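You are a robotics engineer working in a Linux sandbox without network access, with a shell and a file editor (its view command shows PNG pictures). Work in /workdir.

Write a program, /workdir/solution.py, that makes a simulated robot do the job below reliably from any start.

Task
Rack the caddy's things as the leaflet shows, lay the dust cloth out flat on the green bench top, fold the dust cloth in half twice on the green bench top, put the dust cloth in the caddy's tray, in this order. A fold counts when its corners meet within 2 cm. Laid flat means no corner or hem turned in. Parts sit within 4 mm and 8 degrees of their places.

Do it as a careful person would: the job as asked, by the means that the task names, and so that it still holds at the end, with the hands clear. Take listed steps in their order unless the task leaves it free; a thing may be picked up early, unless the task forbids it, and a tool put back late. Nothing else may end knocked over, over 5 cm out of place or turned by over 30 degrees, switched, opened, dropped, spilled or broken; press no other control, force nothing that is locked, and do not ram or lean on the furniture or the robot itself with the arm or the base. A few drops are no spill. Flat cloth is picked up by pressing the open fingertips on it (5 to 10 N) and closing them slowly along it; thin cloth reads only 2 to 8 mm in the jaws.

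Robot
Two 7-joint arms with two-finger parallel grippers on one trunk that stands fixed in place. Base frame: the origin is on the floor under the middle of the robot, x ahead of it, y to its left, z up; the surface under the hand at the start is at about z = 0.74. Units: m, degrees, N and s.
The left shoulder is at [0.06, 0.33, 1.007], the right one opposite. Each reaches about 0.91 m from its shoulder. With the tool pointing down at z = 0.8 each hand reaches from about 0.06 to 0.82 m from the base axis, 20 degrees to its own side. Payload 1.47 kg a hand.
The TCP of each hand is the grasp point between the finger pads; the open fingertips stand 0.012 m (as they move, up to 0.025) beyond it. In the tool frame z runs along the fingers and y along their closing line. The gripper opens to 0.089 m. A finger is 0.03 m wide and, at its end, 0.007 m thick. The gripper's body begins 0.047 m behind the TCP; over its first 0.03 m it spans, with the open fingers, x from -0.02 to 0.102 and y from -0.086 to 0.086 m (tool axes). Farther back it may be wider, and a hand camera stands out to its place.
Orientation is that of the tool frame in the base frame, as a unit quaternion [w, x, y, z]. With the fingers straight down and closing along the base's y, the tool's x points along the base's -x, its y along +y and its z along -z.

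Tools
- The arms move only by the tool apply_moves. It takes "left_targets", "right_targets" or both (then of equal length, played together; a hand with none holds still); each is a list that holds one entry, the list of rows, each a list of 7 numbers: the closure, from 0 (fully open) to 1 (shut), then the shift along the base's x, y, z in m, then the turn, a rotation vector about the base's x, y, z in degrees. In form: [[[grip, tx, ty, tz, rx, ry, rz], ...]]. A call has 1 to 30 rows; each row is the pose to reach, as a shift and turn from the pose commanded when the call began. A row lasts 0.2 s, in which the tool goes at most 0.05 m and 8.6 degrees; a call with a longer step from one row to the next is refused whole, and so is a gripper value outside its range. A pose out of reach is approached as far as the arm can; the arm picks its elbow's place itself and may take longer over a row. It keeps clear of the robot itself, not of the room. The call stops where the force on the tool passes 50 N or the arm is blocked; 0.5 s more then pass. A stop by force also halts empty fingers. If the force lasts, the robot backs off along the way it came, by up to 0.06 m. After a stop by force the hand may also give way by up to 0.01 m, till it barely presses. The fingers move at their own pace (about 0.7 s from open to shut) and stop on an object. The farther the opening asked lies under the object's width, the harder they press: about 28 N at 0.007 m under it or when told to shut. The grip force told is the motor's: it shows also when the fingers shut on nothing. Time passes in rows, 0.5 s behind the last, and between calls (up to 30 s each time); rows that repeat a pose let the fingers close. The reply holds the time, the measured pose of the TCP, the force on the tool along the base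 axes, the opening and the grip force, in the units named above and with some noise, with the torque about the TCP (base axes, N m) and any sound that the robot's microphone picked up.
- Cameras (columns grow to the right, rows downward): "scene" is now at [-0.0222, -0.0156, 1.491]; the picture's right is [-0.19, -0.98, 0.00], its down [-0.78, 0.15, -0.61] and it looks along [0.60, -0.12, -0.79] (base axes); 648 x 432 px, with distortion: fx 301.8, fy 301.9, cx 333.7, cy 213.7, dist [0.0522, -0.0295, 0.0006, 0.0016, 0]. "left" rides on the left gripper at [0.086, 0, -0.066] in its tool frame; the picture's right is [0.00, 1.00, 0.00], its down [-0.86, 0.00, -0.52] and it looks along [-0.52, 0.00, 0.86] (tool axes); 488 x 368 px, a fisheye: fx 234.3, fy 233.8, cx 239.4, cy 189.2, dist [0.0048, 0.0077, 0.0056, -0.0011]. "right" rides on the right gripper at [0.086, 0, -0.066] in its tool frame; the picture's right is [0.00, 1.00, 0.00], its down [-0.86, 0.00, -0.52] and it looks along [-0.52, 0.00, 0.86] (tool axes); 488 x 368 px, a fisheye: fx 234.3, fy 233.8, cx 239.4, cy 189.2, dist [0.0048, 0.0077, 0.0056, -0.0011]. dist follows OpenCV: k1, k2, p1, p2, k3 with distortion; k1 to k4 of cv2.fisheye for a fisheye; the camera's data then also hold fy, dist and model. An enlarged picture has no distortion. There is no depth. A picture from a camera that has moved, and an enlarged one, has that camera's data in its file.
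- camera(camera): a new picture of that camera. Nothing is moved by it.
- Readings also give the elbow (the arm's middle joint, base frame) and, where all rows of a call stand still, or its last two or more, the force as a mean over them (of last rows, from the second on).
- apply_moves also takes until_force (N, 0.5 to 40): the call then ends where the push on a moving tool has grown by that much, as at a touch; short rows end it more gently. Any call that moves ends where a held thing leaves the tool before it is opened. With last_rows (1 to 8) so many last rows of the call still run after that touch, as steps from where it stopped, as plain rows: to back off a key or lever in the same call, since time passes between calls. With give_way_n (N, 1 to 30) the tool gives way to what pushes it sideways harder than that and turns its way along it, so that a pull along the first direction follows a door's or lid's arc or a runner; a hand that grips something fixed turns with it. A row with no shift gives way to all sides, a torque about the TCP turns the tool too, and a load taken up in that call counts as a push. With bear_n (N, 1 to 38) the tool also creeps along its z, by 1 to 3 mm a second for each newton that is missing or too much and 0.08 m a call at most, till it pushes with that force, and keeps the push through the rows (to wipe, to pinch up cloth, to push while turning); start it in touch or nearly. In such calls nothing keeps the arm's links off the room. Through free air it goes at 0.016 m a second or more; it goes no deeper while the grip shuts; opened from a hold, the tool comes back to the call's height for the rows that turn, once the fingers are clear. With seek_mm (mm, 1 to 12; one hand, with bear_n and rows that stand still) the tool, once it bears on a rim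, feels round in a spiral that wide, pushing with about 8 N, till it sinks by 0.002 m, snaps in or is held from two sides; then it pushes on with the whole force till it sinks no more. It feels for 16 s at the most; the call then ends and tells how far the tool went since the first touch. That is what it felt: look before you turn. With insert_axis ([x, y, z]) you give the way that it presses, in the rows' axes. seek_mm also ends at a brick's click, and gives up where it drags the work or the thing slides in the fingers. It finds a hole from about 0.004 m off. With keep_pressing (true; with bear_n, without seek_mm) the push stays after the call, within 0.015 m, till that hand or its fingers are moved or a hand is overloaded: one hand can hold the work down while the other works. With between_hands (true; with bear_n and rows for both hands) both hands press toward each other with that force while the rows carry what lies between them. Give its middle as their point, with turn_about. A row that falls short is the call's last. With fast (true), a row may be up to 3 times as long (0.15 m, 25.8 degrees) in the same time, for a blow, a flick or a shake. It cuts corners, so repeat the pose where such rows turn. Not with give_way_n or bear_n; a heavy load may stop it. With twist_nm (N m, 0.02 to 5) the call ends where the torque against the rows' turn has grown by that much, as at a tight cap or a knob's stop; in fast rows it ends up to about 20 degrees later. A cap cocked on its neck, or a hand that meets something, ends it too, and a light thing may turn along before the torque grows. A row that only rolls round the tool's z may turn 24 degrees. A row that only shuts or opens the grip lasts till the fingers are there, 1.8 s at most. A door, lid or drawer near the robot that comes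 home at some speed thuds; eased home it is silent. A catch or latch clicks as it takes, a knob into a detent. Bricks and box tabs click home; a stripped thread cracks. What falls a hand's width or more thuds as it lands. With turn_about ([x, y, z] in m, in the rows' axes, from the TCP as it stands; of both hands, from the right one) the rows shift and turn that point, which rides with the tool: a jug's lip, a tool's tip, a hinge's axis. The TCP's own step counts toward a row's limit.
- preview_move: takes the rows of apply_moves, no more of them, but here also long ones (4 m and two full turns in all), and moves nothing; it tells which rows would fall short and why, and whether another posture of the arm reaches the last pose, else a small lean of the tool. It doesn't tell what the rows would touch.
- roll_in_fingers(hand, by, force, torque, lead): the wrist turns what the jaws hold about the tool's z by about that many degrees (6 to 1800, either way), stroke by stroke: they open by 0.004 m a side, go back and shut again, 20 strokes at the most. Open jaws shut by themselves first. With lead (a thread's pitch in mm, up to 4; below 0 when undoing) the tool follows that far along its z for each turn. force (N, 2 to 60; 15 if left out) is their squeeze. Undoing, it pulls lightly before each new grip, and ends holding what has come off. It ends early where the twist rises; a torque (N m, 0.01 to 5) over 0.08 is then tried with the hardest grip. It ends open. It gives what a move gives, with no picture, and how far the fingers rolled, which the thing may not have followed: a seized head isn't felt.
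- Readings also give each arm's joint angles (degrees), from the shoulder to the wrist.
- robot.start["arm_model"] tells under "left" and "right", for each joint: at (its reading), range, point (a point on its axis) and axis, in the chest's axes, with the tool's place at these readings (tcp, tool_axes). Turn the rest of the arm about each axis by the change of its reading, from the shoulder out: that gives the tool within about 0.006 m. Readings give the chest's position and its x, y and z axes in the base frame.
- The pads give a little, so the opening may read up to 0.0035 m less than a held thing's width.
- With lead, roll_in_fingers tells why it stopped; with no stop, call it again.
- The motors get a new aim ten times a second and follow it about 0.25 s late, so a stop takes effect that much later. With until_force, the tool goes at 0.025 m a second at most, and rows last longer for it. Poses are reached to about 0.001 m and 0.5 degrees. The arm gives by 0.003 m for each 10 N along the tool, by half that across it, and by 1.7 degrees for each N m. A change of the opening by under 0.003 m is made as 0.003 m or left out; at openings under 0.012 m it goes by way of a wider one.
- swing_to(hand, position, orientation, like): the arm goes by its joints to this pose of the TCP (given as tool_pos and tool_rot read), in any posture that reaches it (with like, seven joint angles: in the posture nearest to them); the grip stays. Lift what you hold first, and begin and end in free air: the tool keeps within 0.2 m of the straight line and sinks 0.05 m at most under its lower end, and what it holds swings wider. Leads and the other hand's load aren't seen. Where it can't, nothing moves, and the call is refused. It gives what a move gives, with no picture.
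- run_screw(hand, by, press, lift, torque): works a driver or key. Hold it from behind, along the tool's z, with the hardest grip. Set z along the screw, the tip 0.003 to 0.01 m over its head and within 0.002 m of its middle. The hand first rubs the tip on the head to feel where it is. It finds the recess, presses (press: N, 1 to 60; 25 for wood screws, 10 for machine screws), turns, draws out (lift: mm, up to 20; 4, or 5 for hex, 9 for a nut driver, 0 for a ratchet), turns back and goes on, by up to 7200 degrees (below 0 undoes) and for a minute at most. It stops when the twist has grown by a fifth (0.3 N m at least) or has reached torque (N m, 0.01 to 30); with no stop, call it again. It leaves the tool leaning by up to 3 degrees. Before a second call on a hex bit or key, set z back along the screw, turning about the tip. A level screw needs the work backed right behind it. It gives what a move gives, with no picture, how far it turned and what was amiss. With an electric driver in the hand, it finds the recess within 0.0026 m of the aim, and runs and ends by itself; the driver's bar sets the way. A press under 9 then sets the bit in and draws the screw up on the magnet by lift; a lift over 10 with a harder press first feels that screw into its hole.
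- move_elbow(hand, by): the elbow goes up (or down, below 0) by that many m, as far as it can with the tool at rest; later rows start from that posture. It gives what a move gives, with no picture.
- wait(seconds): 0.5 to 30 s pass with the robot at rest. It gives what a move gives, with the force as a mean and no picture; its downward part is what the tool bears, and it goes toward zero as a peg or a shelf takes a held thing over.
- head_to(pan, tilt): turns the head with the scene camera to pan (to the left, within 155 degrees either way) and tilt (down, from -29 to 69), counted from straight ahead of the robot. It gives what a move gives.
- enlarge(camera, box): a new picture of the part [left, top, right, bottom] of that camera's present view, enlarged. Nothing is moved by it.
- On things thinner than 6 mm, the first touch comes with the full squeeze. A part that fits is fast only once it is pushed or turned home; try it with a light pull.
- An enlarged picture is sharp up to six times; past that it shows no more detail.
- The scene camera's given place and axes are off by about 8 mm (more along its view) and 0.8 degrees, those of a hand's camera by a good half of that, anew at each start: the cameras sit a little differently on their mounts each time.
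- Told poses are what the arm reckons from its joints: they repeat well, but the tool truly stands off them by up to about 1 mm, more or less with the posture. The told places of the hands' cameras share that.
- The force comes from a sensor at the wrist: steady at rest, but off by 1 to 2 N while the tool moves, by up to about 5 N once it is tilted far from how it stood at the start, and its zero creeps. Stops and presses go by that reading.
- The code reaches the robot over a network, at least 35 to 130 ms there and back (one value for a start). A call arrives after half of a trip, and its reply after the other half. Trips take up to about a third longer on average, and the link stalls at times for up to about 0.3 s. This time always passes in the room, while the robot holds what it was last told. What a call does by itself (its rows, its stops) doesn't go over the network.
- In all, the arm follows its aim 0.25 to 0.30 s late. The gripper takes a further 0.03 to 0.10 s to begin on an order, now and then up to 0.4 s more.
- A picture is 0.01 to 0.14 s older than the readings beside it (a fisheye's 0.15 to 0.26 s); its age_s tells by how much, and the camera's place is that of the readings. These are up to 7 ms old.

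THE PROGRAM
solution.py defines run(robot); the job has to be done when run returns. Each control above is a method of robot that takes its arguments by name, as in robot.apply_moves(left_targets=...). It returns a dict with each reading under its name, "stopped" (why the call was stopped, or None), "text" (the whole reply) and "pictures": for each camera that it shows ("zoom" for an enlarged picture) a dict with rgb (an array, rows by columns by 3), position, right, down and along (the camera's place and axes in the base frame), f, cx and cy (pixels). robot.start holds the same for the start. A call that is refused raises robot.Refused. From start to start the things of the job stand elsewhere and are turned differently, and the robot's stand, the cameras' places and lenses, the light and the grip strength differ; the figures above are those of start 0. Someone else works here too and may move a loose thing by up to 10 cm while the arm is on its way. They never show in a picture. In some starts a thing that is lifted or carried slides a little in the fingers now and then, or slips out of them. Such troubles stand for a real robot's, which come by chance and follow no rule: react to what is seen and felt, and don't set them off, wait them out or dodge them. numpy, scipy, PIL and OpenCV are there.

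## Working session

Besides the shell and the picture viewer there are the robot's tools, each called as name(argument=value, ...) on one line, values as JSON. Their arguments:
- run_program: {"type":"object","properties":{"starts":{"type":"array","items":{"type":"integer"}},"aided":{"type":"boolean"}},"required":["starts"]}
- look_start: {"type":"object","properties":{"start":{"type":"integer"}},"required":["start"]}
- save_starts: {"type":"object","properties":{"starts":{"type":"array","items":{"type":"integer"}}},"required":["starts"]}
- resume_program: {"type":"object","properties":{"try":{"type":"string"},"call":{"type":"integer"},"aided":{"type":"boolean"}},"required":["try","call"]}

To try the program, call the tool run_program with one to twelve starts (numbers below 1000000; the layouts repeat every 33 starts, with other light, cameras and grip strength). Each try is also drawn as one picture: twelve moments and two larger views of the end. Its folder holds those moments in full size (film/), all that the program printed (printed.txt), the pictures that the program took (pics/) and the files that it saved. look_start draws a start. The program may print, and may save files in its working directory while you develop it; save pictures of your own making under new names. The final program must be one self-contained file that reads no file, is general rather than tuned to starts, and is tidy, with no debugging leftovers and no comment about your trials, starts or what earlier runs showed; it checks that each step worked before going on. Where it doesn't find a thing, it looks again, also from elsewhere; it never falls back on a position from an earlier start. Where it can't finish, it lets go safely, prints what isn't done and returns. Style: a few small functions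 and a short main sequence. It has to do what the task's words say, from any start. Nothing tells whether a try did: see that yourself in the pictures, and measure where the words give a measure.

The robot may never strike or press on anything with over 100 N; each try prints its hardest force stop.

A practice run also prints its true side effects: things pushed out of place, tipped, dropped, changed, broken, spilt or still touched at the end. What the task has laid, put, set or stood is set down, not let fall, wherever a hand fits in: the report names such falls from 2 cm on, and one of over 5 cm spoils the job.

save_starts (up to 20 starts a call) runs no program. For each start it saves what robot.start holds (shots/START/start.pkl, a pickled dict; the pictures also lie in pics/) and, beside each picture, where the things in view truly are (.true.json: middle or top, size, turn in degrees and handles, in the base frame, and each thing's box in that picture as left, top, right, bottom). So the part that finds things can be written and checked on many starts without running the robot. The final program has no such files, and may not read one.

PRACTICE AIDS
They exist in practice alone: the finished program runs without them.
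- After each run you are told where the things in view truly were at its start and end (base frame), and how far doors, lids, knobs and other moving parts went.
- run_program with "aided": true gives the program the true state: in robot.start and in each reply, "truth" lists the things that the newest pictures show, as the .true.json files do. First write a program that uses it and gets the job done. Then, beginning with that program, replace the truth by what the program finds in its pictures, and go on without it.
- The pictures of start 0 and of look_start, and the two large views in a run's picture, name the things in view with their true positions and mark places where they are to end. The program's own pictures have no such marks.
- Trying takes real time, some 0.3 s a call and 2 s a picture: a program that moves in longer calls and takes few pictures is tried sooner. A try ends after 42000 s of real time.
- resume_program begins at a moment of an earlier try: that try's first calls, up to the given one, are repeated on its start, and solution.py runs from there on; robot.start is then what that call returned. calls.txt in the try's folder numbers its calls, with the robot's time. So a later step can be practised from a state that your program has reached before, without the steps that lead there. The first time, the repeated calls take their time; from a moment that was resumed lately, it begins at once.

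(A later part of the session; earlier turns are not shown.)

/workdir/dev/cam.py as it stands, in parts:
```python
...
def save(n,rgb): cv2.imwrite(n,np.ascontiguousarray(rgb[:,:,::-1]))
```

```bash
cd /workdir; cat dev/src/a_base.py dev/src/e_sight.py dev/src/g_job.py
```

```text
"""Racks the paint caddy's things, then spreads, folds and stows the dust cloth.

Lengths are in metres and angles in degrees, in the base frame unless said otherwise.
"""
import re
from contextlib import suppress
from dataclasses import dataclass
from typing import NamedTuple

import cv2
import numpy as np
from scipy.ndimage import map_coordinates
from scipy.spatial.transform import Rotation

BENCH_Z = 0.74
OPEN = 0.089
TIP = 0.0245  # from the TCP to the ends of the shut fingers
CAMERA_OFFSET = 0.086  # from the fingers to the hand's camera
SIDE = {"left": 1, "right": -1}
SHOULDER = {"left": np.array([0.06, 0.33, 1.007]), "right": np.array([0.06, -0.33, 1.007])}


class Failed(Exception):
    """A step did not work."""


# ------------------------------------------------------------------ geometry

def unit(angle):
    return np.array([np.cos(np.radians(angle)), np.sin(np.radians(angle))])


def heading(vector):
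    return np.degrees(np.arctan2(vector[1], vector[0]))


def wrap(angle, about=0.0, period=360.0):
    return (angle - about + period / 2) % period - period / 2 + about


def distance(a, b):
    return np.linalg.norm(np.subtract(a, b), axis=-1)


def turned(points, angle):
    return np.asarray(points) @ np.array([unit(angle), unit(angle + 90)])


def placed(points, frame):
    """Points given in a frame (x, y, yaw), in the base frame."""
    return turned(points, frame[2]) + frame[:2]


class Pose(NamedTuple):
    """A hand: its fingertips, the side its camera is on, the way its fingers lean, its opening."""
    x: float
    y: float
    z: float
    yaw: float
    lean_x: float = 0.0
    lean_y: float = 0.0
    width: float = OPEN

    @property
    def xy(self):
        return np.array(self[:2])

    @property
    def rotation(self):
        lean = Rotation.from_rotvec([self.lean_y, -self.lean_x, 0], degrees=True)
        return lean * Rotation.from_euler("xz", [180, self.yaw], degrees=True)

    @property
    def tcp(self):
        return self[:3] - self.rotation.apply([0, 0, TIP])

    def but(self, **changes):
        return self._replace(**changes)

    def moved(self, xy=(0, 0), up=0.0):
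        return self.but(x=self.x + xy[0], y=self.y + xy[1], z=self.z + up)

    def leaning(self, lean):
        return self.but(lean_x=self.lean_x + lean[0], lean_y=self.lean_y + lean[1])


def between(start, end, share):
    return Pose(*np.add(start, share * np.subtract(end, start)))


def bearing(hand, xy):
    return heading(xy - SHOULDER[hand][:2])


def reaches(hand, pose):
    """Whether the arm can stretch or fold to this pose without winding up its wrist."""
    axis = pose.rotation.apply([0, 0, 1])
    wrist = pose.tcp - 0.247 * axis - SHOULDER[hand]
    stretch = np.hypot(wrist @ axis, np.linalg.norm(np.cross(wrist, axis)) - 0.076)
    return 0.18 < stretch < 0.635 and abs(wrap(pose.yaw - bearing(hand, pose.xy))) < 168


def in_reach(hand, pose, way=None, headroom=0.0):
    """The pose, leaning outward or inward (or along way) no more than reaching it takes."""
    way = unit(bearing(hand, pose.xy)) if way is None else way
    leans = (pose.leaning(angle * way) for angle in sorted(range(-30, 60, 2), key=abs))
    return next((p for p in leans if reaches(hand, p.moved(up=headroom))), pose.leaning(45 * way))


# -------------------------------------------------------------------- robot

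class Rig:
    """The robot, moved by absolute poses, with what is known about its cameras."""

    def __init__(self, robot):
        self.robot = robot
        self.readings = dict(robot.start)
        self.widths = dict.fromkeys(SIDE, OPEN)
        self.mounts = {camera: np.zeros(6) for camera in ("scene", *SIDE)}
        self.gains = {}

    def call(self, tool, **arguments):
        try:
            reply = getattr(self.robot, tool)(**arguments)
        except self.robot.Refused as refusal:
            raise Failed(f"{tool} was refused: {refusal}") from None
        self.readings.update(reply)
        return reply

    def pose(self, hand):
        rotation = Rotation.from_quat(np.roll(self.readings[hand + "_tool_rot"], -1))
        fingers = rotation.apply([0, 0, 1])
        tip = self.readings[hand + "_tool_pos"] + TIP * fingers
        lean = unit(heading(fingers)) * np.degrees(np.arctan2(np.hypot(*fingers[:2]), -fingers[2]))
        upright = Rotation.from_rotvec([-lean[1], lean[0], 0], degrees=True) * rotation
        yaw = wrap(heading(upright.apply([1, 0, 0])), bearing(hand, tip[:2]))
        return Pose(*tip, yaw, *lean, self.widths[hand])

    def gap(self, hand):
        return self.readings[hand + "_gripper_width"]

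    def presses(self, hand):
        return self.readings[hand + "_grip_force"] > 1.5

    def holds(self, hand, width):
        """Whether the jaws press on something about this wide."""
        return self.presses(hand) and 0.6 * width < self.gap(hand) < width + 0.003

    def empty(self, hand):
        """Whether the fingers have shut on nothing."""
        return self.gap(hand) < 0.0006

    def move(self, paths, step=0.044, turn=8.0, rest=0, roll=False, resumes=12, **options):
        """Leads each hand through its pose or list of poses. Tells whether until_force ended it.

        A hand never turns its camera toward its own shoulder, unless roll asks for the shortest turns.
        """
        keys = np.stack([np.vstack([self.pose(hand), path]) for hand, path in paths.items()], axis=1)
        for k, hand in enumerate(paths):
            yaws = [wrap(key[3], bearing(hand, key[:2])) for key in keys[:, k]]
            keys[:, k, 3] = np.unwrap(yaws, period=360) if roll else yaws
        rows = []
        for a, b in zip(keys, keys[1:]):
            count = max(1, distance(a[:, :3], b[:, :3]).max() / step, distance(a[:, 3:6], b[:, 3:6]).max() / turn)
            rows += list(np.linspace(a, b, int(np.ceil(count)) + 1)[1:])
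        rows += [keys[-1]] * rest
        origin = keys[0]
        while rows:
            count = next((n for n, row in enumerate(rows) if n == 30 or abs(row - origin)[:, 3].max() > 160), len(rows))
            stop = self._play(list(paths), origin, rows[:count], options) or ""
            if "left the tool" in stop and resumes:  # callers check their grip once the move is over
                left = np.array(rows[int(re.search(r"row (\d+)", stop)[1]) - 1:])
                return self.move(dict(zip(paths, left.swapaxes(0, 1))), step, turn, 0, roll, resumes - 1, **options)
            if "as much as was asked" in stop:
                return True
            if stop:
                raise Failed(stop)
            origin, rows = rows[count - 1], rows[count:]
        return False

    def _play(self, hands, origin, rows, options):
        targets = {}
        for k, hand in enumerate(hands):
            start, poses = Pose(*origin[k]), [Pose(*row[k]) for row in rows]
            targets[hand + "_targets"] = [np.array([
                [np.clip(1 - p.width / OPEN, 0, 1), *(p.tcp - start.tcp),
                 *(p.rotation * start.rotation.inv()).as_rotvec(degrees=True)] for p in poses]).tolist()]
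            self.widths[hand] = poses[-1].width
        return self.call("apply_moves", **targets, **options)["stopped"]

    def grip(self, hand, width):
        self.move({hand: self.pose(hand).but(width=width)})

    def let_go(self, hand, width, height):
        self.grip(hand, width)
        pose = self.pose(hand)
        self.move({hand: [pose.moved(up=0.03), in_reach(hand, pose.but(z=max(height, pose.z + 0.04)))]})

    def swing(self, hand, pose, like=None):
        """Goes to the pose by the joints; where the arm finds no way, from higher up and farther out."""
        way = bearing(hand, pose.xy)
        like = like or [-SIDE[hand] * way, 10, 0, 100, 0, 70, SIDE[hand] * wrap(pose.yaw - way)]
        for _ in range(4):
            with suppress(Failed):
                return self.call("swing_to", hand=hand, position=pose.tcp.tolist(), like=[float(a) for a in like],
                                 orientation=np.roll(pose.rotation.as_quat(), 1).tolist())
            self.move({hand: in_reach(hand, self.pose(hand).moved((0, 0.03 * SIDE[hand]), 0.04))})
        raise Failed(f"the {hand} arm found no way")

    def park(self, hand):
        self.swing(hand, Pose(0.22, 0.68 * SIDE[hand], 1.06, 65 * SIDE[hand]))

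    def view(self, camera, box=None):
        if box is None:
            picture = self.call("camera", camera=camera)["pictures"][camera]
        else:
            picture = self.call("enlarge", camera=camera, box=box)["pictures"]["zoom"]
        view = View(picture, self.mounts[camera])
        if camera not in self.gains:
            self.gains[camera] = BENCH_COLOUR / bench_colour(view)
        view.rgb *= self.gains[camera]
        return view


# --------------------------------------------------------- seeing the cloth

CLOTH = 0.34  # its side
CLOTH_COLOUR = (170, 102, 32)
AWAY, LEFT = np.eye(2)
NEAR, FAR = -1, 1


class Outline:
    """The cloth's outline on the plane z: its area, its corners and the rectangle of its sides.

    Wood in the shade is nearly as orange, so the window (centre, half, yaw) should leave the caddy out.
    """

    def __init__(self, view, centre, half, z, yaw=0.0):
        points = placed(grid(0, half, 0.001), np.r_[centre, yaw])
        mask = likeness(cv2.GaussianBlur(view.plan(points, z), (0, 0), 1.0), CLOTH_COLOUR, 0.42) > 0.5
        mask = cv2.morphologyEx(mask.astype(np.uint8), cv2.MORPH_OPEN, np.ones((5, 5)))
        mask = cv2.morphologyEx(mask, cv2.MORPH_CLOSE, np.ones((15, 15)))
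        contours, _ = cv2.findContours(mask, cv2.RETR_EXTERNAL, cv2.CHAIN_APPROX_NONE)
        contour = max(contours, key=cv2.contourArea, default=None)
        self.area = 0 if contour is None else cv2.contourArea(contour) * 1e-6
        if self.area < 0.1 * CLOTH ** 2:
            raise Failed("the cloth was not found")
        self.rim = points[contour[:, 0, 1], contour[:, 0, 0]]
        middle, _, angle = cv2.minAreaRect(np.float32(1000 * self.rim))
        box = np.r_[np.array(middle) / 1000, wrap(angle, 0, 90)]
        local = turned(self.rim - box[:2], -box[2])
        central = abs(local) < 0.7 * local.max(axis=0)
        sides = np.array([[np.median(local[central[:, 1 - k] & (sign * local[:, k] > 0), k]) for k in (0, 1)]
                          for sign in (-1, 1)])
        self.centre, self.yaw, self.size = placed(sides.mean(axis=0), box), box[2], sides[1] - sides[0]

    def point(self, away, left):
        return placed((away, left), np.r_[self.centre, self.yaw])

    def corner(self, end, side):
        return self.rim[np.argmax(self.rim @ turned((end, 1.3 * side), self.yaw))]

    def near_side(self, y):
        return np.median([self.rim[abs(self.rim[:, 1] - y - step) < 0.002, 0].min() for step in (-0.01, 0, 0.01)])

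    def dent(self):
        """How far the worst corner or hem falls short of the spread cloth's."""
        local = abs(turned(self.rim - self.centre, -self.yaw))
        corners = [distance(self.rim, self.point(end * CLOTH / 2, side * CLOTH / 2)).min()
                   for end in (NEAR, FAR) for side in SIDE.values()]
        return max(CLOTH / 2 - local.max(axis=1).min(), *corners, *(CLOTH - self.size))


def bench_edge(view, y):
    """Where the bench's green top begins."""
    points = grid((0.45, y), (0.27, 0.2), 0.001)
    rgb = view.plan(points, BENCH_Z)
    green = np.percentile(rgb @ [-1, 2, -1] / (rgb.sum(axis=2) + 1), 60, axis=0) > 0.09
    first = np.flatnonzero(np.convolve(green, np.ones(20), "valid") == 20)
    if not first.size:
        raise Failed("the bench was not found")
    return points[0, first[0], 0] + 0.006


def nearest_obstacle(view, zone):
    """The nearest point where the bare bench ends behind the zone."""
    points = grid((zone.edge + 0.35, zone.y), (0.1, CLOTH / 2 + 0.015), 0.002)
    covered = likeness(cv2.GaussianBlur(view.plan(points, BENCH_Z), (0, 0), 1.0), BENCH_COLOUR, 0.19) < 0.5
    covered = cv2.erode(covered.astype(np.uint8), np.ones((13, 3), np.uint8), anchor=(0, 6))
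    covered[:, -1] = 1
    row = covered.argmax(axis=1).argmin()
    return points[row, covered[row].argmax()]


# ------------------------------------------------------------------ the job

def clear_zone(rig, survey, edge):
    """Makes room for the spread cloth between its heap and the caddy; gives that zone and the new survey."""
    caddy_limit = placed(CADDY_CORNERS, survey.frame)[:, 1].max() + CLOTH / 2 + 0.05
    y = min(find_heap(rig, edge).rim[:, 1].min() - CLOTH / 2 - 0.045, np.clip(caddy_limit, -0.05, 0))
    survey = slide_caddy(rig, survey, survey.frame[:2] - max(caddy_limit - y, 0) * LEFT)
    zone = Zone(bench_edge(look_down(rig, np.array([edge + 0.15, y])), y), y)
    push_back_leaflet(rig, zone)
    return zone, survey


def fold_twice(rig, zone, outline):
    """Folds the spread cloth; gives the outline of the packet."""
    pinch_middle(rig, outline)
    fold_again(rig, zone, fold_once(rig, zone))
    withdraw(rig)
    return see_packet(rig, zone)


def stow_packet(rig, zone, survey):
    """Lays the folded cloth in the caddy's tray; gives the survey made before."""
    survey = survey_caddy(rig, survey.frame, survey.racked)
    lift_packet(rig, draw_to_edge(rig, zone))
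    carry_packet(rig, survey)
    lay_packet(rig, survey.frame)
    tray = survey.frame[:2]
    laid = Outline(look_down(rig, tray, bearing("right", tray)), tray, 0.105, TRAY_Z + 0.005, survey.frame[2])
    if laid.area < 0.15 * CLOTH ** 2:
        raise Failed("the cloth does not lie in the tray")
    return survey


def do_job(rig):
    """Does the steps one after another, pausing after each."""
    rig.park("left")
    rig.call("head_to", pan=0, tilt=50)
    survey = survey_caddy(rig, calibrate(rig, find_caddy(rig)))
    home, edge = survey.frame[:2], bench_edge(rig.view("scene"), 0)
    survey = rack_things(rig, survey, edge)
    yield
    zone, survey = clear_zone(rig, survey, edge)
    outline = spread_cloth(rig, zone)
    yield
    fold_twice(rig, zone, outline)
    yield
    survey = stow_packet(rig, zone, survey)
    yield
    slide_caddy(rig, survey, home)
    yield


def run(robot):
    rig = Rig(robot)
    to_do = ["rack the things", "lay the cloth flat", "fold it twice", "put it in the tray", "slide the caddy back"]
    try:
        for _ in do_job(rig):
            to_do.pop(0)
    except Exception as failure:
        print(f"Stopped, because {failure}. Not done: {', '.join(to_do)}.")
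        with suppress(Failed):
            set_down(rig)
    for hand in SIDE:
        with suppress(Failed):
            rig.park(hand)
```

```bash
cd /workdir; for s in 990 993 996 999 1002 1004 1006 1008 1011 1014 1017 1020; do echo "== $s"; cat runs/038_start$s/printed.txt | head -8; ls runs/038_start$s/pics | tail -14 | grep png | tr '\n' ' '; echo; done; cat dev/m_037.py; cat dev/st9.py
```

```text
== 990
257_right.png 259_zoom.png 267_zoom.png 275_right.png 282_zoom.png 284_right.png 293_right.png 
== 993
271_right.png 273_zoom.png 281_zoom.png 289_right.png 296_zoom.png 300_right.png 308_right.png 
== 996
254_right.png 256_zoom.png 264_zoom.png 271_right.png 279_zoom.png 281_right.png 291_right.png 
== 999
269_right.png 271_zoom.png 279_zoom.png 287_right.png 294_zoom.png 296_right.png 305_right.png 
== 1002
246_right.png 248_zoom.png 256_zoom.png 264_right.png 271_zoom.png 273_right.png 282_right.png 
== 1004
268_zoom.png 285_zoom.png 288_right.png 290_zoom.png 297_zoom.png 305_right.png 313_zoom.png 
== 1006
295_right.png 297_zoom.png 304_zoom.png 312_right.png 320_zoom.png 322_right.png 330_right.png 
== 1008
271_right.png 273_zoom.png 280_zoom.png 288_right.png 296_zoom.png 298_right.png 306_right.png 
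== 1011
250_right.png 252_zoom.png 260_zoom.png 267_right.png 275_zoom.png 277_right.png 286_right.png 
== 1014
247_right.png 249_zoom.png 257_zoom.png 265_right.png 272_zoom.png 275_right.png 283_right.png 
== 1017
255_right.png 257_zoom.png 265_zoom.png 273_right.png 280_zoom.png 283_right.png 293_right.png 
== 1020
260_right.png 262_zoom.png 269_zoom.png 277_right.png 285_zoom.png 287_right.png 296_right.png 

STARTS=[462+k for k in (5,11,12,13,14,15,19,23,24,26,28,31)]
K=STARTS.index(START) if START in STARTS else 0
VARIANT='NSL'[K%3]
def look(rig,tag):
    rig.call('enlarge',camera='scene',box=[100,100,548,400]); _corners(rig,'K '+tag)
_fo=follow
def follow(rig,pairs,**k):
    if sys._getframe(1).f_code.co_name!='fold_again': return _fo(rig,pairs,**k)
    if len(pairs)==4: _fo(rig,pairs,**k); look(rig,'s0.5')
    else: _fo(rig,pairs[:3],**k); look(rig,'s0.9'); _fo(rig,pairs[3:],**k); look(rig,'s1')
_gh=grip_hem
def grip_hem(rig,hand,hold):
    _corners(rig,'K pushed' if hand=='right' else 'K strip')
    _gh(rig,hand,hold); look(rig,'grip2' if hand=='right' else 'grip')
_fh=free_hem
def free_hem(rig,*a): look(rig,'crease'); _fh(rig,*a); look(rig,'free')
_cc=check_cloth_held
def check_cloth_held(rig,hands):
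    who=sys._getframe(1).f_code.co_name
    if who=='lay_packet': rig.view('right'); _tray(rig,'K laid')
    if who=='lift_packet': look(rig,'lifted')
    _cc(rig,hands)

_sc=spread_cloth
def spread_cloth(rig,zone):
    o=_sc(rig,zone)
    if VARIANT!='S': return o
    ends={hand:in_reach(hand,Pose(*o.corner(NEAR,side)+(0.026,-side*0.018),BENCH_Z+0.004,-90*side,0,0,0),AWAY,0.06) for hand,side in SIDE.items()}
    draw(rig,ends,{hand:0.008*side*LEFT for hand,side in SIDE.items()}); look(rig,'stretched')
    o=see_cloth(rig,zone); _corners(rig,'K stretch2')
    return o
def fold_once(rig, zone):
    start, hang, askew = poses(rig), (CLOTH - PINCH) / 2, -7
    half = distance(start["left"].xy, start["right"].xy) / 2
    dy=0.02*(VARIANT=='L')
    def pair(x, z, yaw, y=0):
        middle = (zone.edge + x - 0.007, zone.y+y, yaw)
        return {hand: in_reach(hand, Pose(*placed((0, side * half), middle), BENCH_Z + z, yaw - 90 * side, width=0))
                for hand, side in SIDE.items()}
    rig.move({hand: in_reach(hand, pose.but(z=BENCH_Z + hang + 0.025)) for hand, pose in start.items()}, step=0.02)
    rig.move(pair(-0.025, hang + 0.02, 0,dy), step=0.025, rest=1); look(rig,'hang')
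    follow(rig, [pair(-0.022, hang - 0.03, 0,dy), pair(0.03, hang - 0.045, 0,dy*.75)],step=0.02); look(rig,'touch')
    follow(rig, [pair(hang - 0.045, 0.04, askew,dy*.25), pair(hang, 0.012, askew)], step=0.02); look(rig,'lay1')
    check_cloth_held(rig, SIDE)
    free_crease(rig, "left")
    return np.r_[placed((-hang - 0.003, 0), (zone.edge + hang - 0.007, zone.y, askew)), askew]
import sys,glob,re,json,numpy as np
g=lambda l:np.array(json.loads(re.search(r'true (\[\[.*?\]\])',l)[1]),float)
A=[]
for run in sys.argv[1].split(','):
  for d in sorted(glob.glob(f'/workdir/runs/{run}_start*')):
    L=open(d+'/log.txt').read().split('\n')
    if 'FOLD2' not in L: continue
    y=float([l for l in L if l.startswith('zone')][0].split()[2])*1000
    last=lambda tag:g([l for l in L[:L.index(tag)] if ' true [[' in l][-1])-[0,y,0]
    b=[k for k,l in enumerate(L) if l.startswith('strip')][0]; S=g([l for l in L[b:] if ' true [[' in l][0])-[0,y,0]
    A.append([last('FLAT'),S,last('FOLD2'),last('PUSHED')])
A=np.array(A); np.set_printoptions(suppress=True,precision=1,linewidth=200)
for k,n in enumerate(['FLAT','S','F','P']): print(n,A[:,k].mean(0).round(1).tolist(),'\n   sd',A[:,k].std(0).round(1).tolist())
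```

```bash
cd /workdir; cat > /tmp/m.py <<'E'
from PIL import Image
import glob
rows=[]
for s in (990,999,1008,996):
    z=sorted(glob.glob(f'runs/038_start{s}/pics/*_zoom.png'))[-4:]
    ims=[Image.open(p).convert('RGB').resize((480,320)) for p in z]
    rows.append(ims)
W=Image.new('RGB',(480*4,320*4))
for i,r in enumerate(rows):
    for j,im in enumerate(r): W.paste(im,(480*j,320*i))
W.save('/tmp/a.png')
E
python3 /tmp/m.py; cat dev/build.sh; cat dev/st8.py; ls dev
```

```text
#!/bin/bash
# usage: build.sh MAIN.py  (dev build)
cd /workdir; cat dev/src/[a-y]_*.py dev/debug.py "$@" > solution.py; python3 -c "import ast;ast.parse(open('solution.py').read())"
"""st8.py RUNS: corner offsets (c0,c2,c3 from c1) on the bench, at the edge and in the tray, in the packet's frame"""
import sys,glob,re,json,numpy as np
def load(runs):
    R=[]
    for run in runs:
      for d in sorted(glob.glob(f'/workdir/runs/{run}_start*'),key=lambda d:(open(d+'/log.txt').readline(),d)):
        L=open(d+'/log.txt').read().split('\n')
        if 'FOLD2' not in L: continue
        g=lambda l:np.array(json.loads(re.search(r'true (\[\[.*?\]\])',l)[1]),float)
        last=lambda tag:g([l for l in L[:L.index(tag)] if ' true [[' in l][-1]) if tag in L else None
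        r=dict(s=run+'/'+d.split('start')[1],v=L[0][8:],F=last('FOLD2'),P=last('PUSHED'))
        b=[k for k,l in enumerate(L) if l.startswith('strip')][0]; r['S']=g([l for l in L[b:] if ' true [[' in l][0])
        for tag in('INTRAY','HOME'):
            l=[l for l in L if l.startswith(tag)]
            if l and any(x.startswith('INTRAY') for x in L):
                C=g(l[0])
                for k in range(4):
                    if C[1,0]<0<C[1,1]: break
                    C=np.c_[-C[:,1],C[:,0],C[:,2]]
                r[tag[0]]=C
        R.append(r)
    return R
sp=lambda C:max(np.linalg.norm(a-b) for a in C for b in C)
f=lambda v:'%d,%d'%tuple(np.round(v[:2]))
rel=lambda C:f'{f(C[0]-C[1])} {f(C[2]-C[1])} {f(C[3]-C[2])} ={sp(C):.0f}'
if __name__=='__main__':
    R=load(sys.argv[1].split(','))
    for r in R: print(r['s'],r['v'],'S',f(r['S'][0]-r['S'][1]),f(r['S'][3]-r['S'][2]),'F',f(r['F'][1]-r['S'][1]),':',rel(r['F']),*(['| I',f(r['I'][1]),':',rel(r['I']),'z',r['I'][:,2].astype(int),'H%.0f'%sp(r['H'])] if 'H' in r else []))
    for v in sorted({r['v'] for r in R}):
      for k in 'FPIH':
        A=np.array([np.r_[(C[0]-C[1])[:2],(C[2]-C[1])[:2],(C[3]-C[2])[:2],sp(C)] for r in R if r['v']==v and (C:=r.get(k)) is not None])
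        if len(A) and k in 'FI': print(v,k,len(A),A.mean(0).round(1),A.std(0).round(1))
br.py
brief.py
build.sh
bundle.py
cam.py
cl0.py
cl1.py
cl2.py
cl3.py
cl4.py
cu.py
cz.py
debug.py
dr.py
ed.py
f_cloth_019.py
f_cloth_020.py
f_cloth_021.py
f_cloth_023.py
f_cloth_024.py
f_cloth_025.py
fake.py
final_v1.py
judge.py
k.py
k2.py
kc.sh
kcheck.py
kin.py
l.py
l2.py
lib0.py
load.py
logs.sh
lost.py
m_029.py
m_034.py
m_035.py
m_036.py
m_037.py
m_14.py
m_all.py
m_cloth.py
m_drop.py
m_kin.py
m_rack.py
m_sl.py
maps.py
multi.py
nat.py
old027
pc.py
pf.py
pk.py
plans.py
py
rl.py
sheet.py
show.py
src
st.py
st2.py
st3.py
st4.py
st5.py
st6.py
st7.py
st8.py
st9.py
t1.py
t2.py
t3.py
x.sh
zi.py
```

View /tmp/a.png

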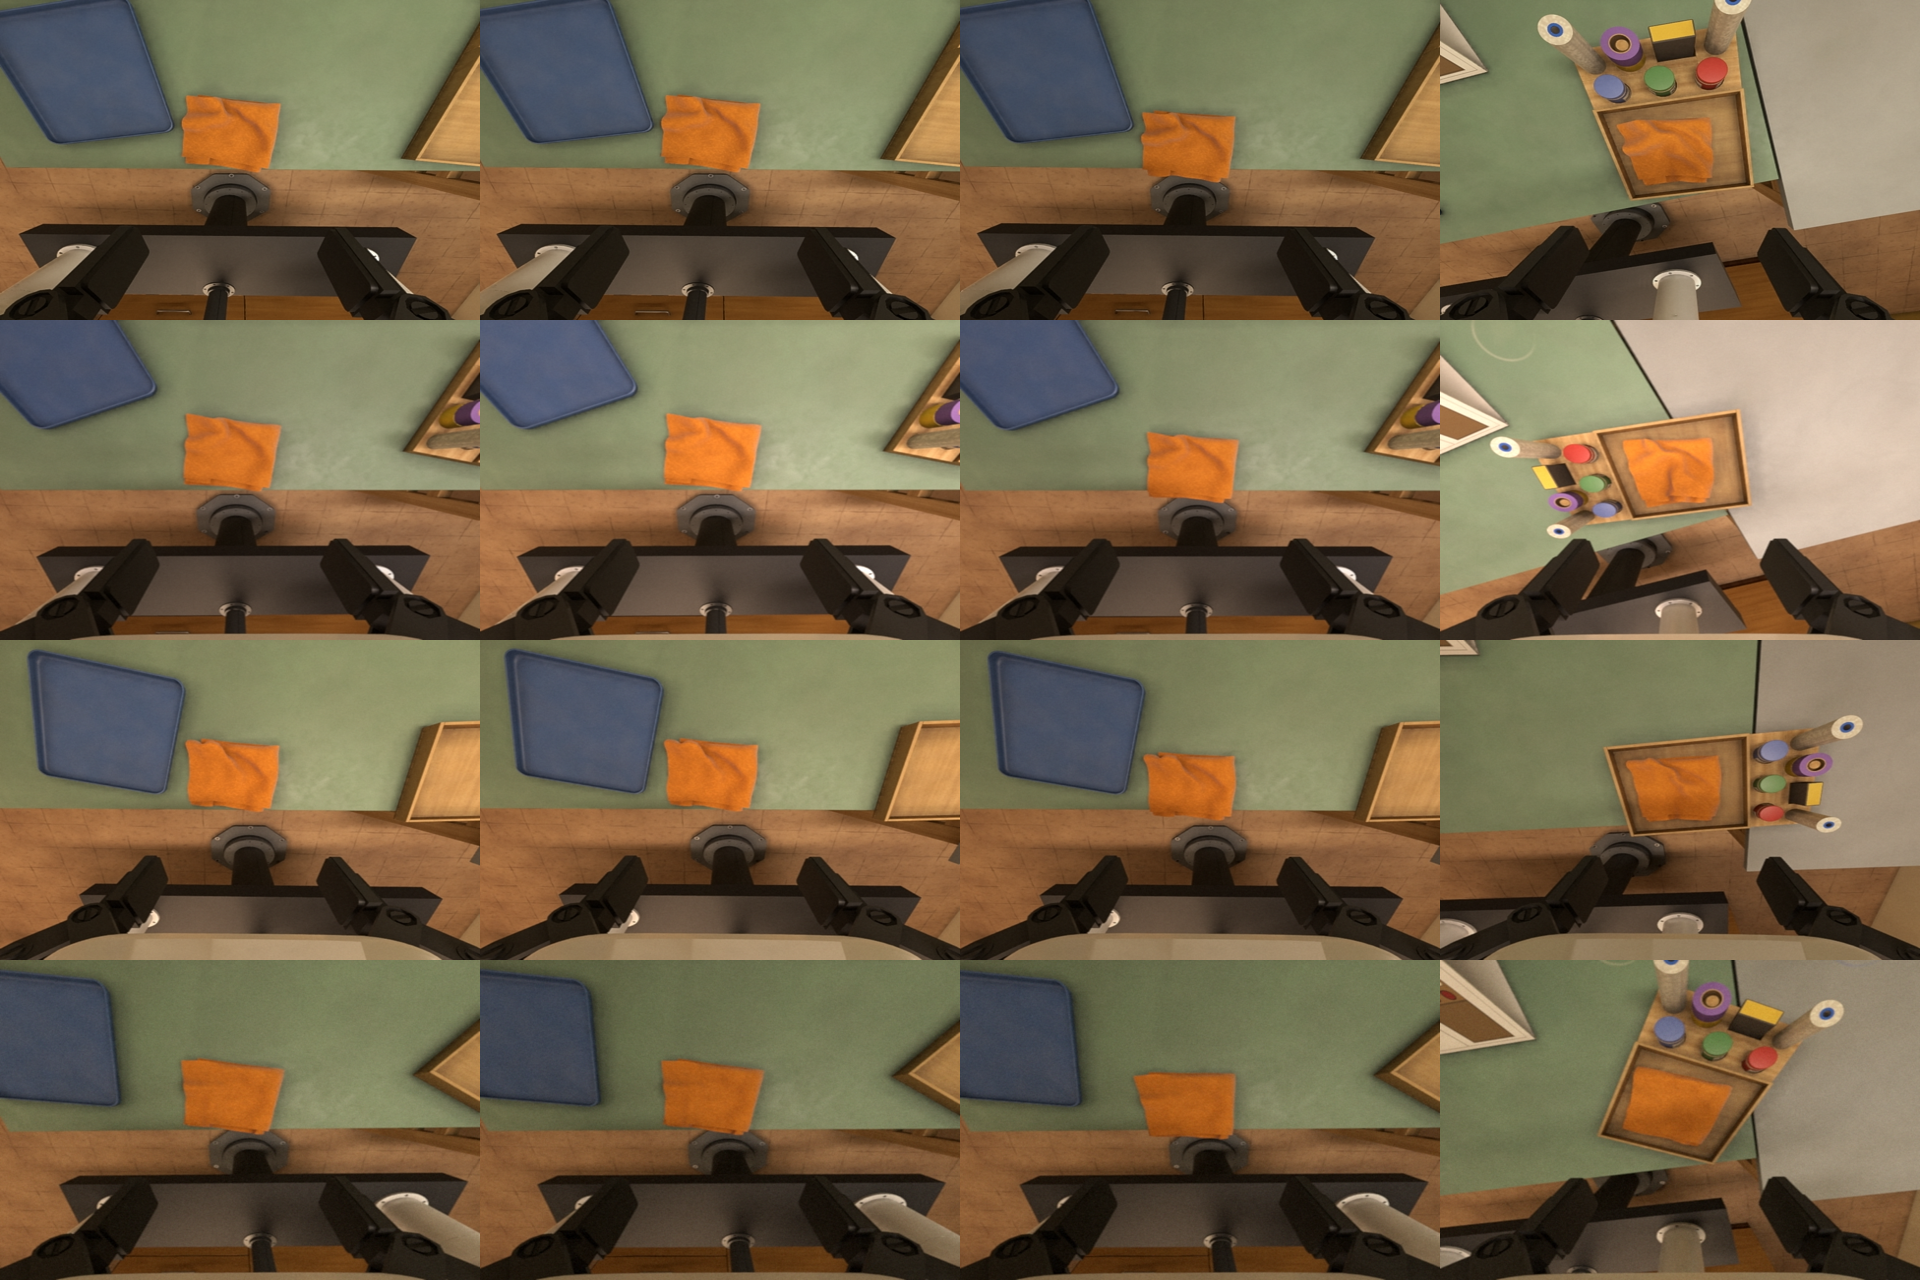

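```bash
cd /workdir; cat dev/cu.py | head -40; cat dev/debug.py
```

```text
"""cu.py RUN starts: close-ups of the packet on the bench and in the tray"""
import cv2,numpy as np,glob,sys,json
a=[];b=[]
for s in sys.argv[2].split(','):
    P=[p for p in sorted(glob.glob(f'/workdir/runs/{sys.argv[1]}_start{s}/pics/*_zoom.png')) if json.load(open(p[:-3]+'json'))['f']>550 and cv2.imread(p).shape[1]<600]
    for r,p in zip((a,b),P[-2:]): r.append(cv2.putText(cv2.resize(cv2.imread(p),(320,320),interpolation=cv2.INTER_AREA),s,(4,22),0,.8,(255,255,255),2))
cv2.imwrite('/tmp/a.png',np.vstack([np.hstack(a),np.hstack(b)]))


import os,sys
np.set_printoptions(suppress=True,precision=4,linewidth=200)
START=int('0'+''.join(c for c in os.getcwd().split('start')[-1].split('_')[0] if c.isdigit()))
X0=[0]; SCORES=[]
def note(*a): print(*[round(float(x),4) if isinstance(x,(float,np.floating)) else x for x in a])
def _log(s,tag='',hands=('right',)):
    r=s.readings; print(f"{tag} t={r['t']}",*[f"{h[0]}:{np.round(s.pose(h)[:3],4).tolist()} {np.round(s.pose(h)[3:6]).tolist()} F{r[h+'_contact_force']} T{r[h+'_torque']} w{r[h+'_gripper_width']} g{r[h+'_grip_force']}" for h in hands],r.get('sound',''))
def _true(s,n): return [t for t in s.readings.get('truth',[]) if t['name']==n]
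def _items(s): return [t for t in s.readings.get('truth',[]) if any(w in t['name'] for w in('pot','tape','sleeve','sponge')) and 'goal' not in t['name']]
def _audit(s,sv):
    print('survey t',s.readings['t'],'racked',len(sv.racked),'loose',len(sv.loose),sv.frame)
    T=_true(s,"caddy's tray")
    if T:
        f=np.r_[T[0]['top'][:2],T[0]['yaw']]; print('  cerr',((sv.frame-f)[:2]*1000).round(1),round(wrap(sv.frame[2]-f[2]),1),'items',' '.join(f"{t['name'][:2]}{tuple(int(round(x)) for x in turned(t['centre'][:2]-f[:2],-f[2])*1000)}".replace(' ','')+(f"T{t['tilt']}z{round((t['centre'][2]-.746)*1000)}" if t['tilt']>3 else "") for t in sorted(_items(s),key=lambda t:t['name'])))
        for th,sp in sv.loose.items():
            c=[t for t in _items(s) if all(w in t['name'] for w in th.name.split())]
            e=min([distance(t['centre'][:2],sp[:2]) for t in c],default=9)
            if e>0.006: print('NOTE WRONG',th.name,round(e,4))
def _corners(s,tag):
    T=_true(s,'dust cloth')
    if T:
        C=np.array(T[0]['own_corners']); x0=X0[0]
        print(' ',tag,'true',((C-[x0,0,.74])*1000).round().astype(int).tolist(),'top',T[0]['top_z'],'open',T[0]['lies_open'],'spread',round(1000*max(distance(a[:2],b[:2]) for a in C for b in C)))
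def _seen(s,o):
    print('seen t',s.readings['t'],'c',((o.centre-[X0[0],0])*1000).round(),'size',(o.size*1000).round(),'yaw',round(o.yaw,1),'area',round(o.area/CLOTH**2,3),'dent',round(o.dent()*1000)); _corners(s,'')
def _tray(s,tag):
    T=_true(s,'dust cloth'); K=_true(s,"caddy's tray")
    if T and K:
        C=np.array(T[0]['own_corners']); L=np.c_[turned(C[:,:2]-K[0]['top'][:2],-K[0]['yaw']),C[:,2]-.746]
        print(tag,'t',s.readings['t'],'true',(L*1000).round().astype(int).tolist(),'top',T[0]['top_z'],'open',T[0]['lies_open'],'spread',round(1000*max(distance(a,b) for a in C for b in C)))
def after(name,owner=None):
    def deco(hook):
        old=getattr(owner,name) if owner else globals()[name]
        def wrapped(*a,**k):
            try: r=old(*a,**k)
            except Failed as e:
                if not hasattr(e,'told'): e.told=1; print('FAILED in',name,e)
                raise
            hook(r,*a,**k); return r
        setattr(owner,name,wrapped) if owner else globals().__setitem__(name,wrapped)
    return deco
RIG=[0]
@after('__init__',Rig)
def _(r,s,robot):
    RIG[0]=s
    if '/runs/' in os.getcwd(): sys.stdout=open('log.txt','w',buffering=1)
    note('VARIANT',globals().get('VARIANT',0)); T=_true(s,'green bench top'); X0[0]=T[0]['top'][0]-.32 if T else 0
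@after('call',Rig)
def _(r,s,tool,**k):
    if r.get('stopped') and 'as much as' not in r['stopped']: print('STOPPED',r['stopped'][:120])
@after('move',Rig)
def _(r,s,paths,*a,**k):
    if not k.get('until_force') and not k.get('bear_n'):
        for h,p in paths.items():
            p=Pose(*np.atleast_2d(p)[-1]); q=s.pose(h); e=distance(p[:3],q[:3]); t=np.degrees((p.rotation*q.rotation.inv()).magnitude())
            if e>0.008 or t>2: print('SHORT',h,sys._getframe(2).f_code.co_name,np.round(p,3),round(e,3),round(t),s.readings[h+'_joint angles'])
@after('__init__',Survey)
def _(r,sv,*a): _audit(RIG[0],sv)
@after('calibrate')
def _(r,s,g): note('mount',s.mounts['right']*1000)
@after('take')
def _(r,s,thing,sv): _log(s,f'take {thing.name} {r}')
@after('insert')
def _(r,s,thing,seat): _log(s,'insert ok' if r else 'PUT BACK' if s.holds('right',thing.width) else 'LOST')
@after('rack_things')
def _(r,s,sv,e): note('RACKED',s.readings['t'])
@after('clear_zone')
def _(r,s,sv,e): note('zone',*r[0],'true',X0[0])
@after('nearest_obstacle')
def _(r,v,z): note('nudged' if r[0]<=z.edge+CLOTH+.017 else 'foot',r-[X0[0],0])
@after('pinch')
def _(r,s,holds,gap): _log(s,'pinched',holds)
@after('hang_and_lay')
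def _(r,s,z): note('taut')
@after('see_cloth')
def _(r,s,z): _seen(s,r)
@after('spread_cloth')
def _(r,s,z): note('FLAT')
@after('see_strip')
def _(r,s,z): note('strip',np.r_[r.centre-[X0[0],0],r.yaw],'size',(r.size*1000).round(),'corners',*(((r.corner(NEAR,k)-[X0[0],0])*1000).round() for k in (1,-1))); _corners(s,'peek')
@after('grip_hem')
def _(r,s,hand,hold): _log(s,'hem',[hand])
@after('see_packet')
def _(r,s,z): _seen(s,r)
@after('fold_twice')
def _(r,s,z,o): note('FOLD2')
@after('draw_to_edge')
def _(r,s,z): note('PUSHED')
@after('stow_packet')
def _(r,s,z,sv): _tray(s,'INTRAY')
@after('set_down')
def _(r,s): note('NOTE set down')
_run=run
def run(robot):
    _run(robot); s=RIG[0]; s.view('scene'); _tray(s,'HOME')
def peek(s,xy,r,z=0.76):
    if not hasattr(s,'head'): s.head=s.view('scene')
    X=np.r_[xy,z]; u,v=s.head.pixels(X); k=302*r/distance(X,s.head.position)
    s.call('enlarge',camera='scene',box=[int(max(0,u-1.5*k)),int(max(0,v-k)),int(min(648,u+1.5*k)),int(min(432,v+k))]); _corners(s,'peek')

def closeup(s,xy,r):
    u,v=s.view('right').pixels(np.r_[xy,.745]); u=np.clip(u,r,488-r); v=np.clip(v,r,368-r)
    with suppress(Failed): s.call('enlarge',camera='right',box=[int(u-r),int(v-r),int(u+r),int(v+r)])
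@after('fold_twice')
def _(r,s,z,o): closeup(s,r.centre,70)
@after('stow_packet')
def _(r,s,z,sv): closeup(s,r.frame[:2],80)
```

```bash
cd /workdir; cat > /tmp/m.py <<'E'
from PIL import Image, ImageDraw
import glob,sys,json,numpy as np,cv2
S=(990,999,1008,1004,993,996,1002,1006,1011,1014,1017,1020)
def crop(p,half=110):
    im=np.array(Image.open(p).convert('RGB')).astype(float)
    m=((im[...,0]>1.45*im[...,1])&(im[...,1]>1.8*im[...,2])&(im[...,0]>120)).astype(np.uint8)
    n,l,st,c=cv2.connectedComponentsWithStats(cv2.morphologyEx(m,cv2.MORPH_OPEN,np.ones((7,7))))
    k=1+st[1:,4].argmax(); x,y=c[k]; h=max(st[k,2],st[k,3])*0.65
    return Image.open(p).convert('RGB').crop((x-h,y-h,x+h,y+h)).resize((320,320),Image.LANCZOS)
W=Image.new('RGB',(320*6,320*4))
for i,s in enumerate(S):
    z=sorted(glob.glob(f'runs/038_start{s}/pics/*_zoom.png'))
    # strip picture is the one before the first packet picture
    for j,p in enumerate((z[-4] if s!=1004 else z[-4], z[-1])):
        im=crop(p); ImageDraw.Draw(im).text((4,4),f'{s} {p[-12:-9]}',fill='white')
        W.paste(im,(320*(i%6),320*(2*(i//6)+j)))
W.save('/tmp/a.png')
E
python3 /tmp/m.py
```

```text
(no output)
```

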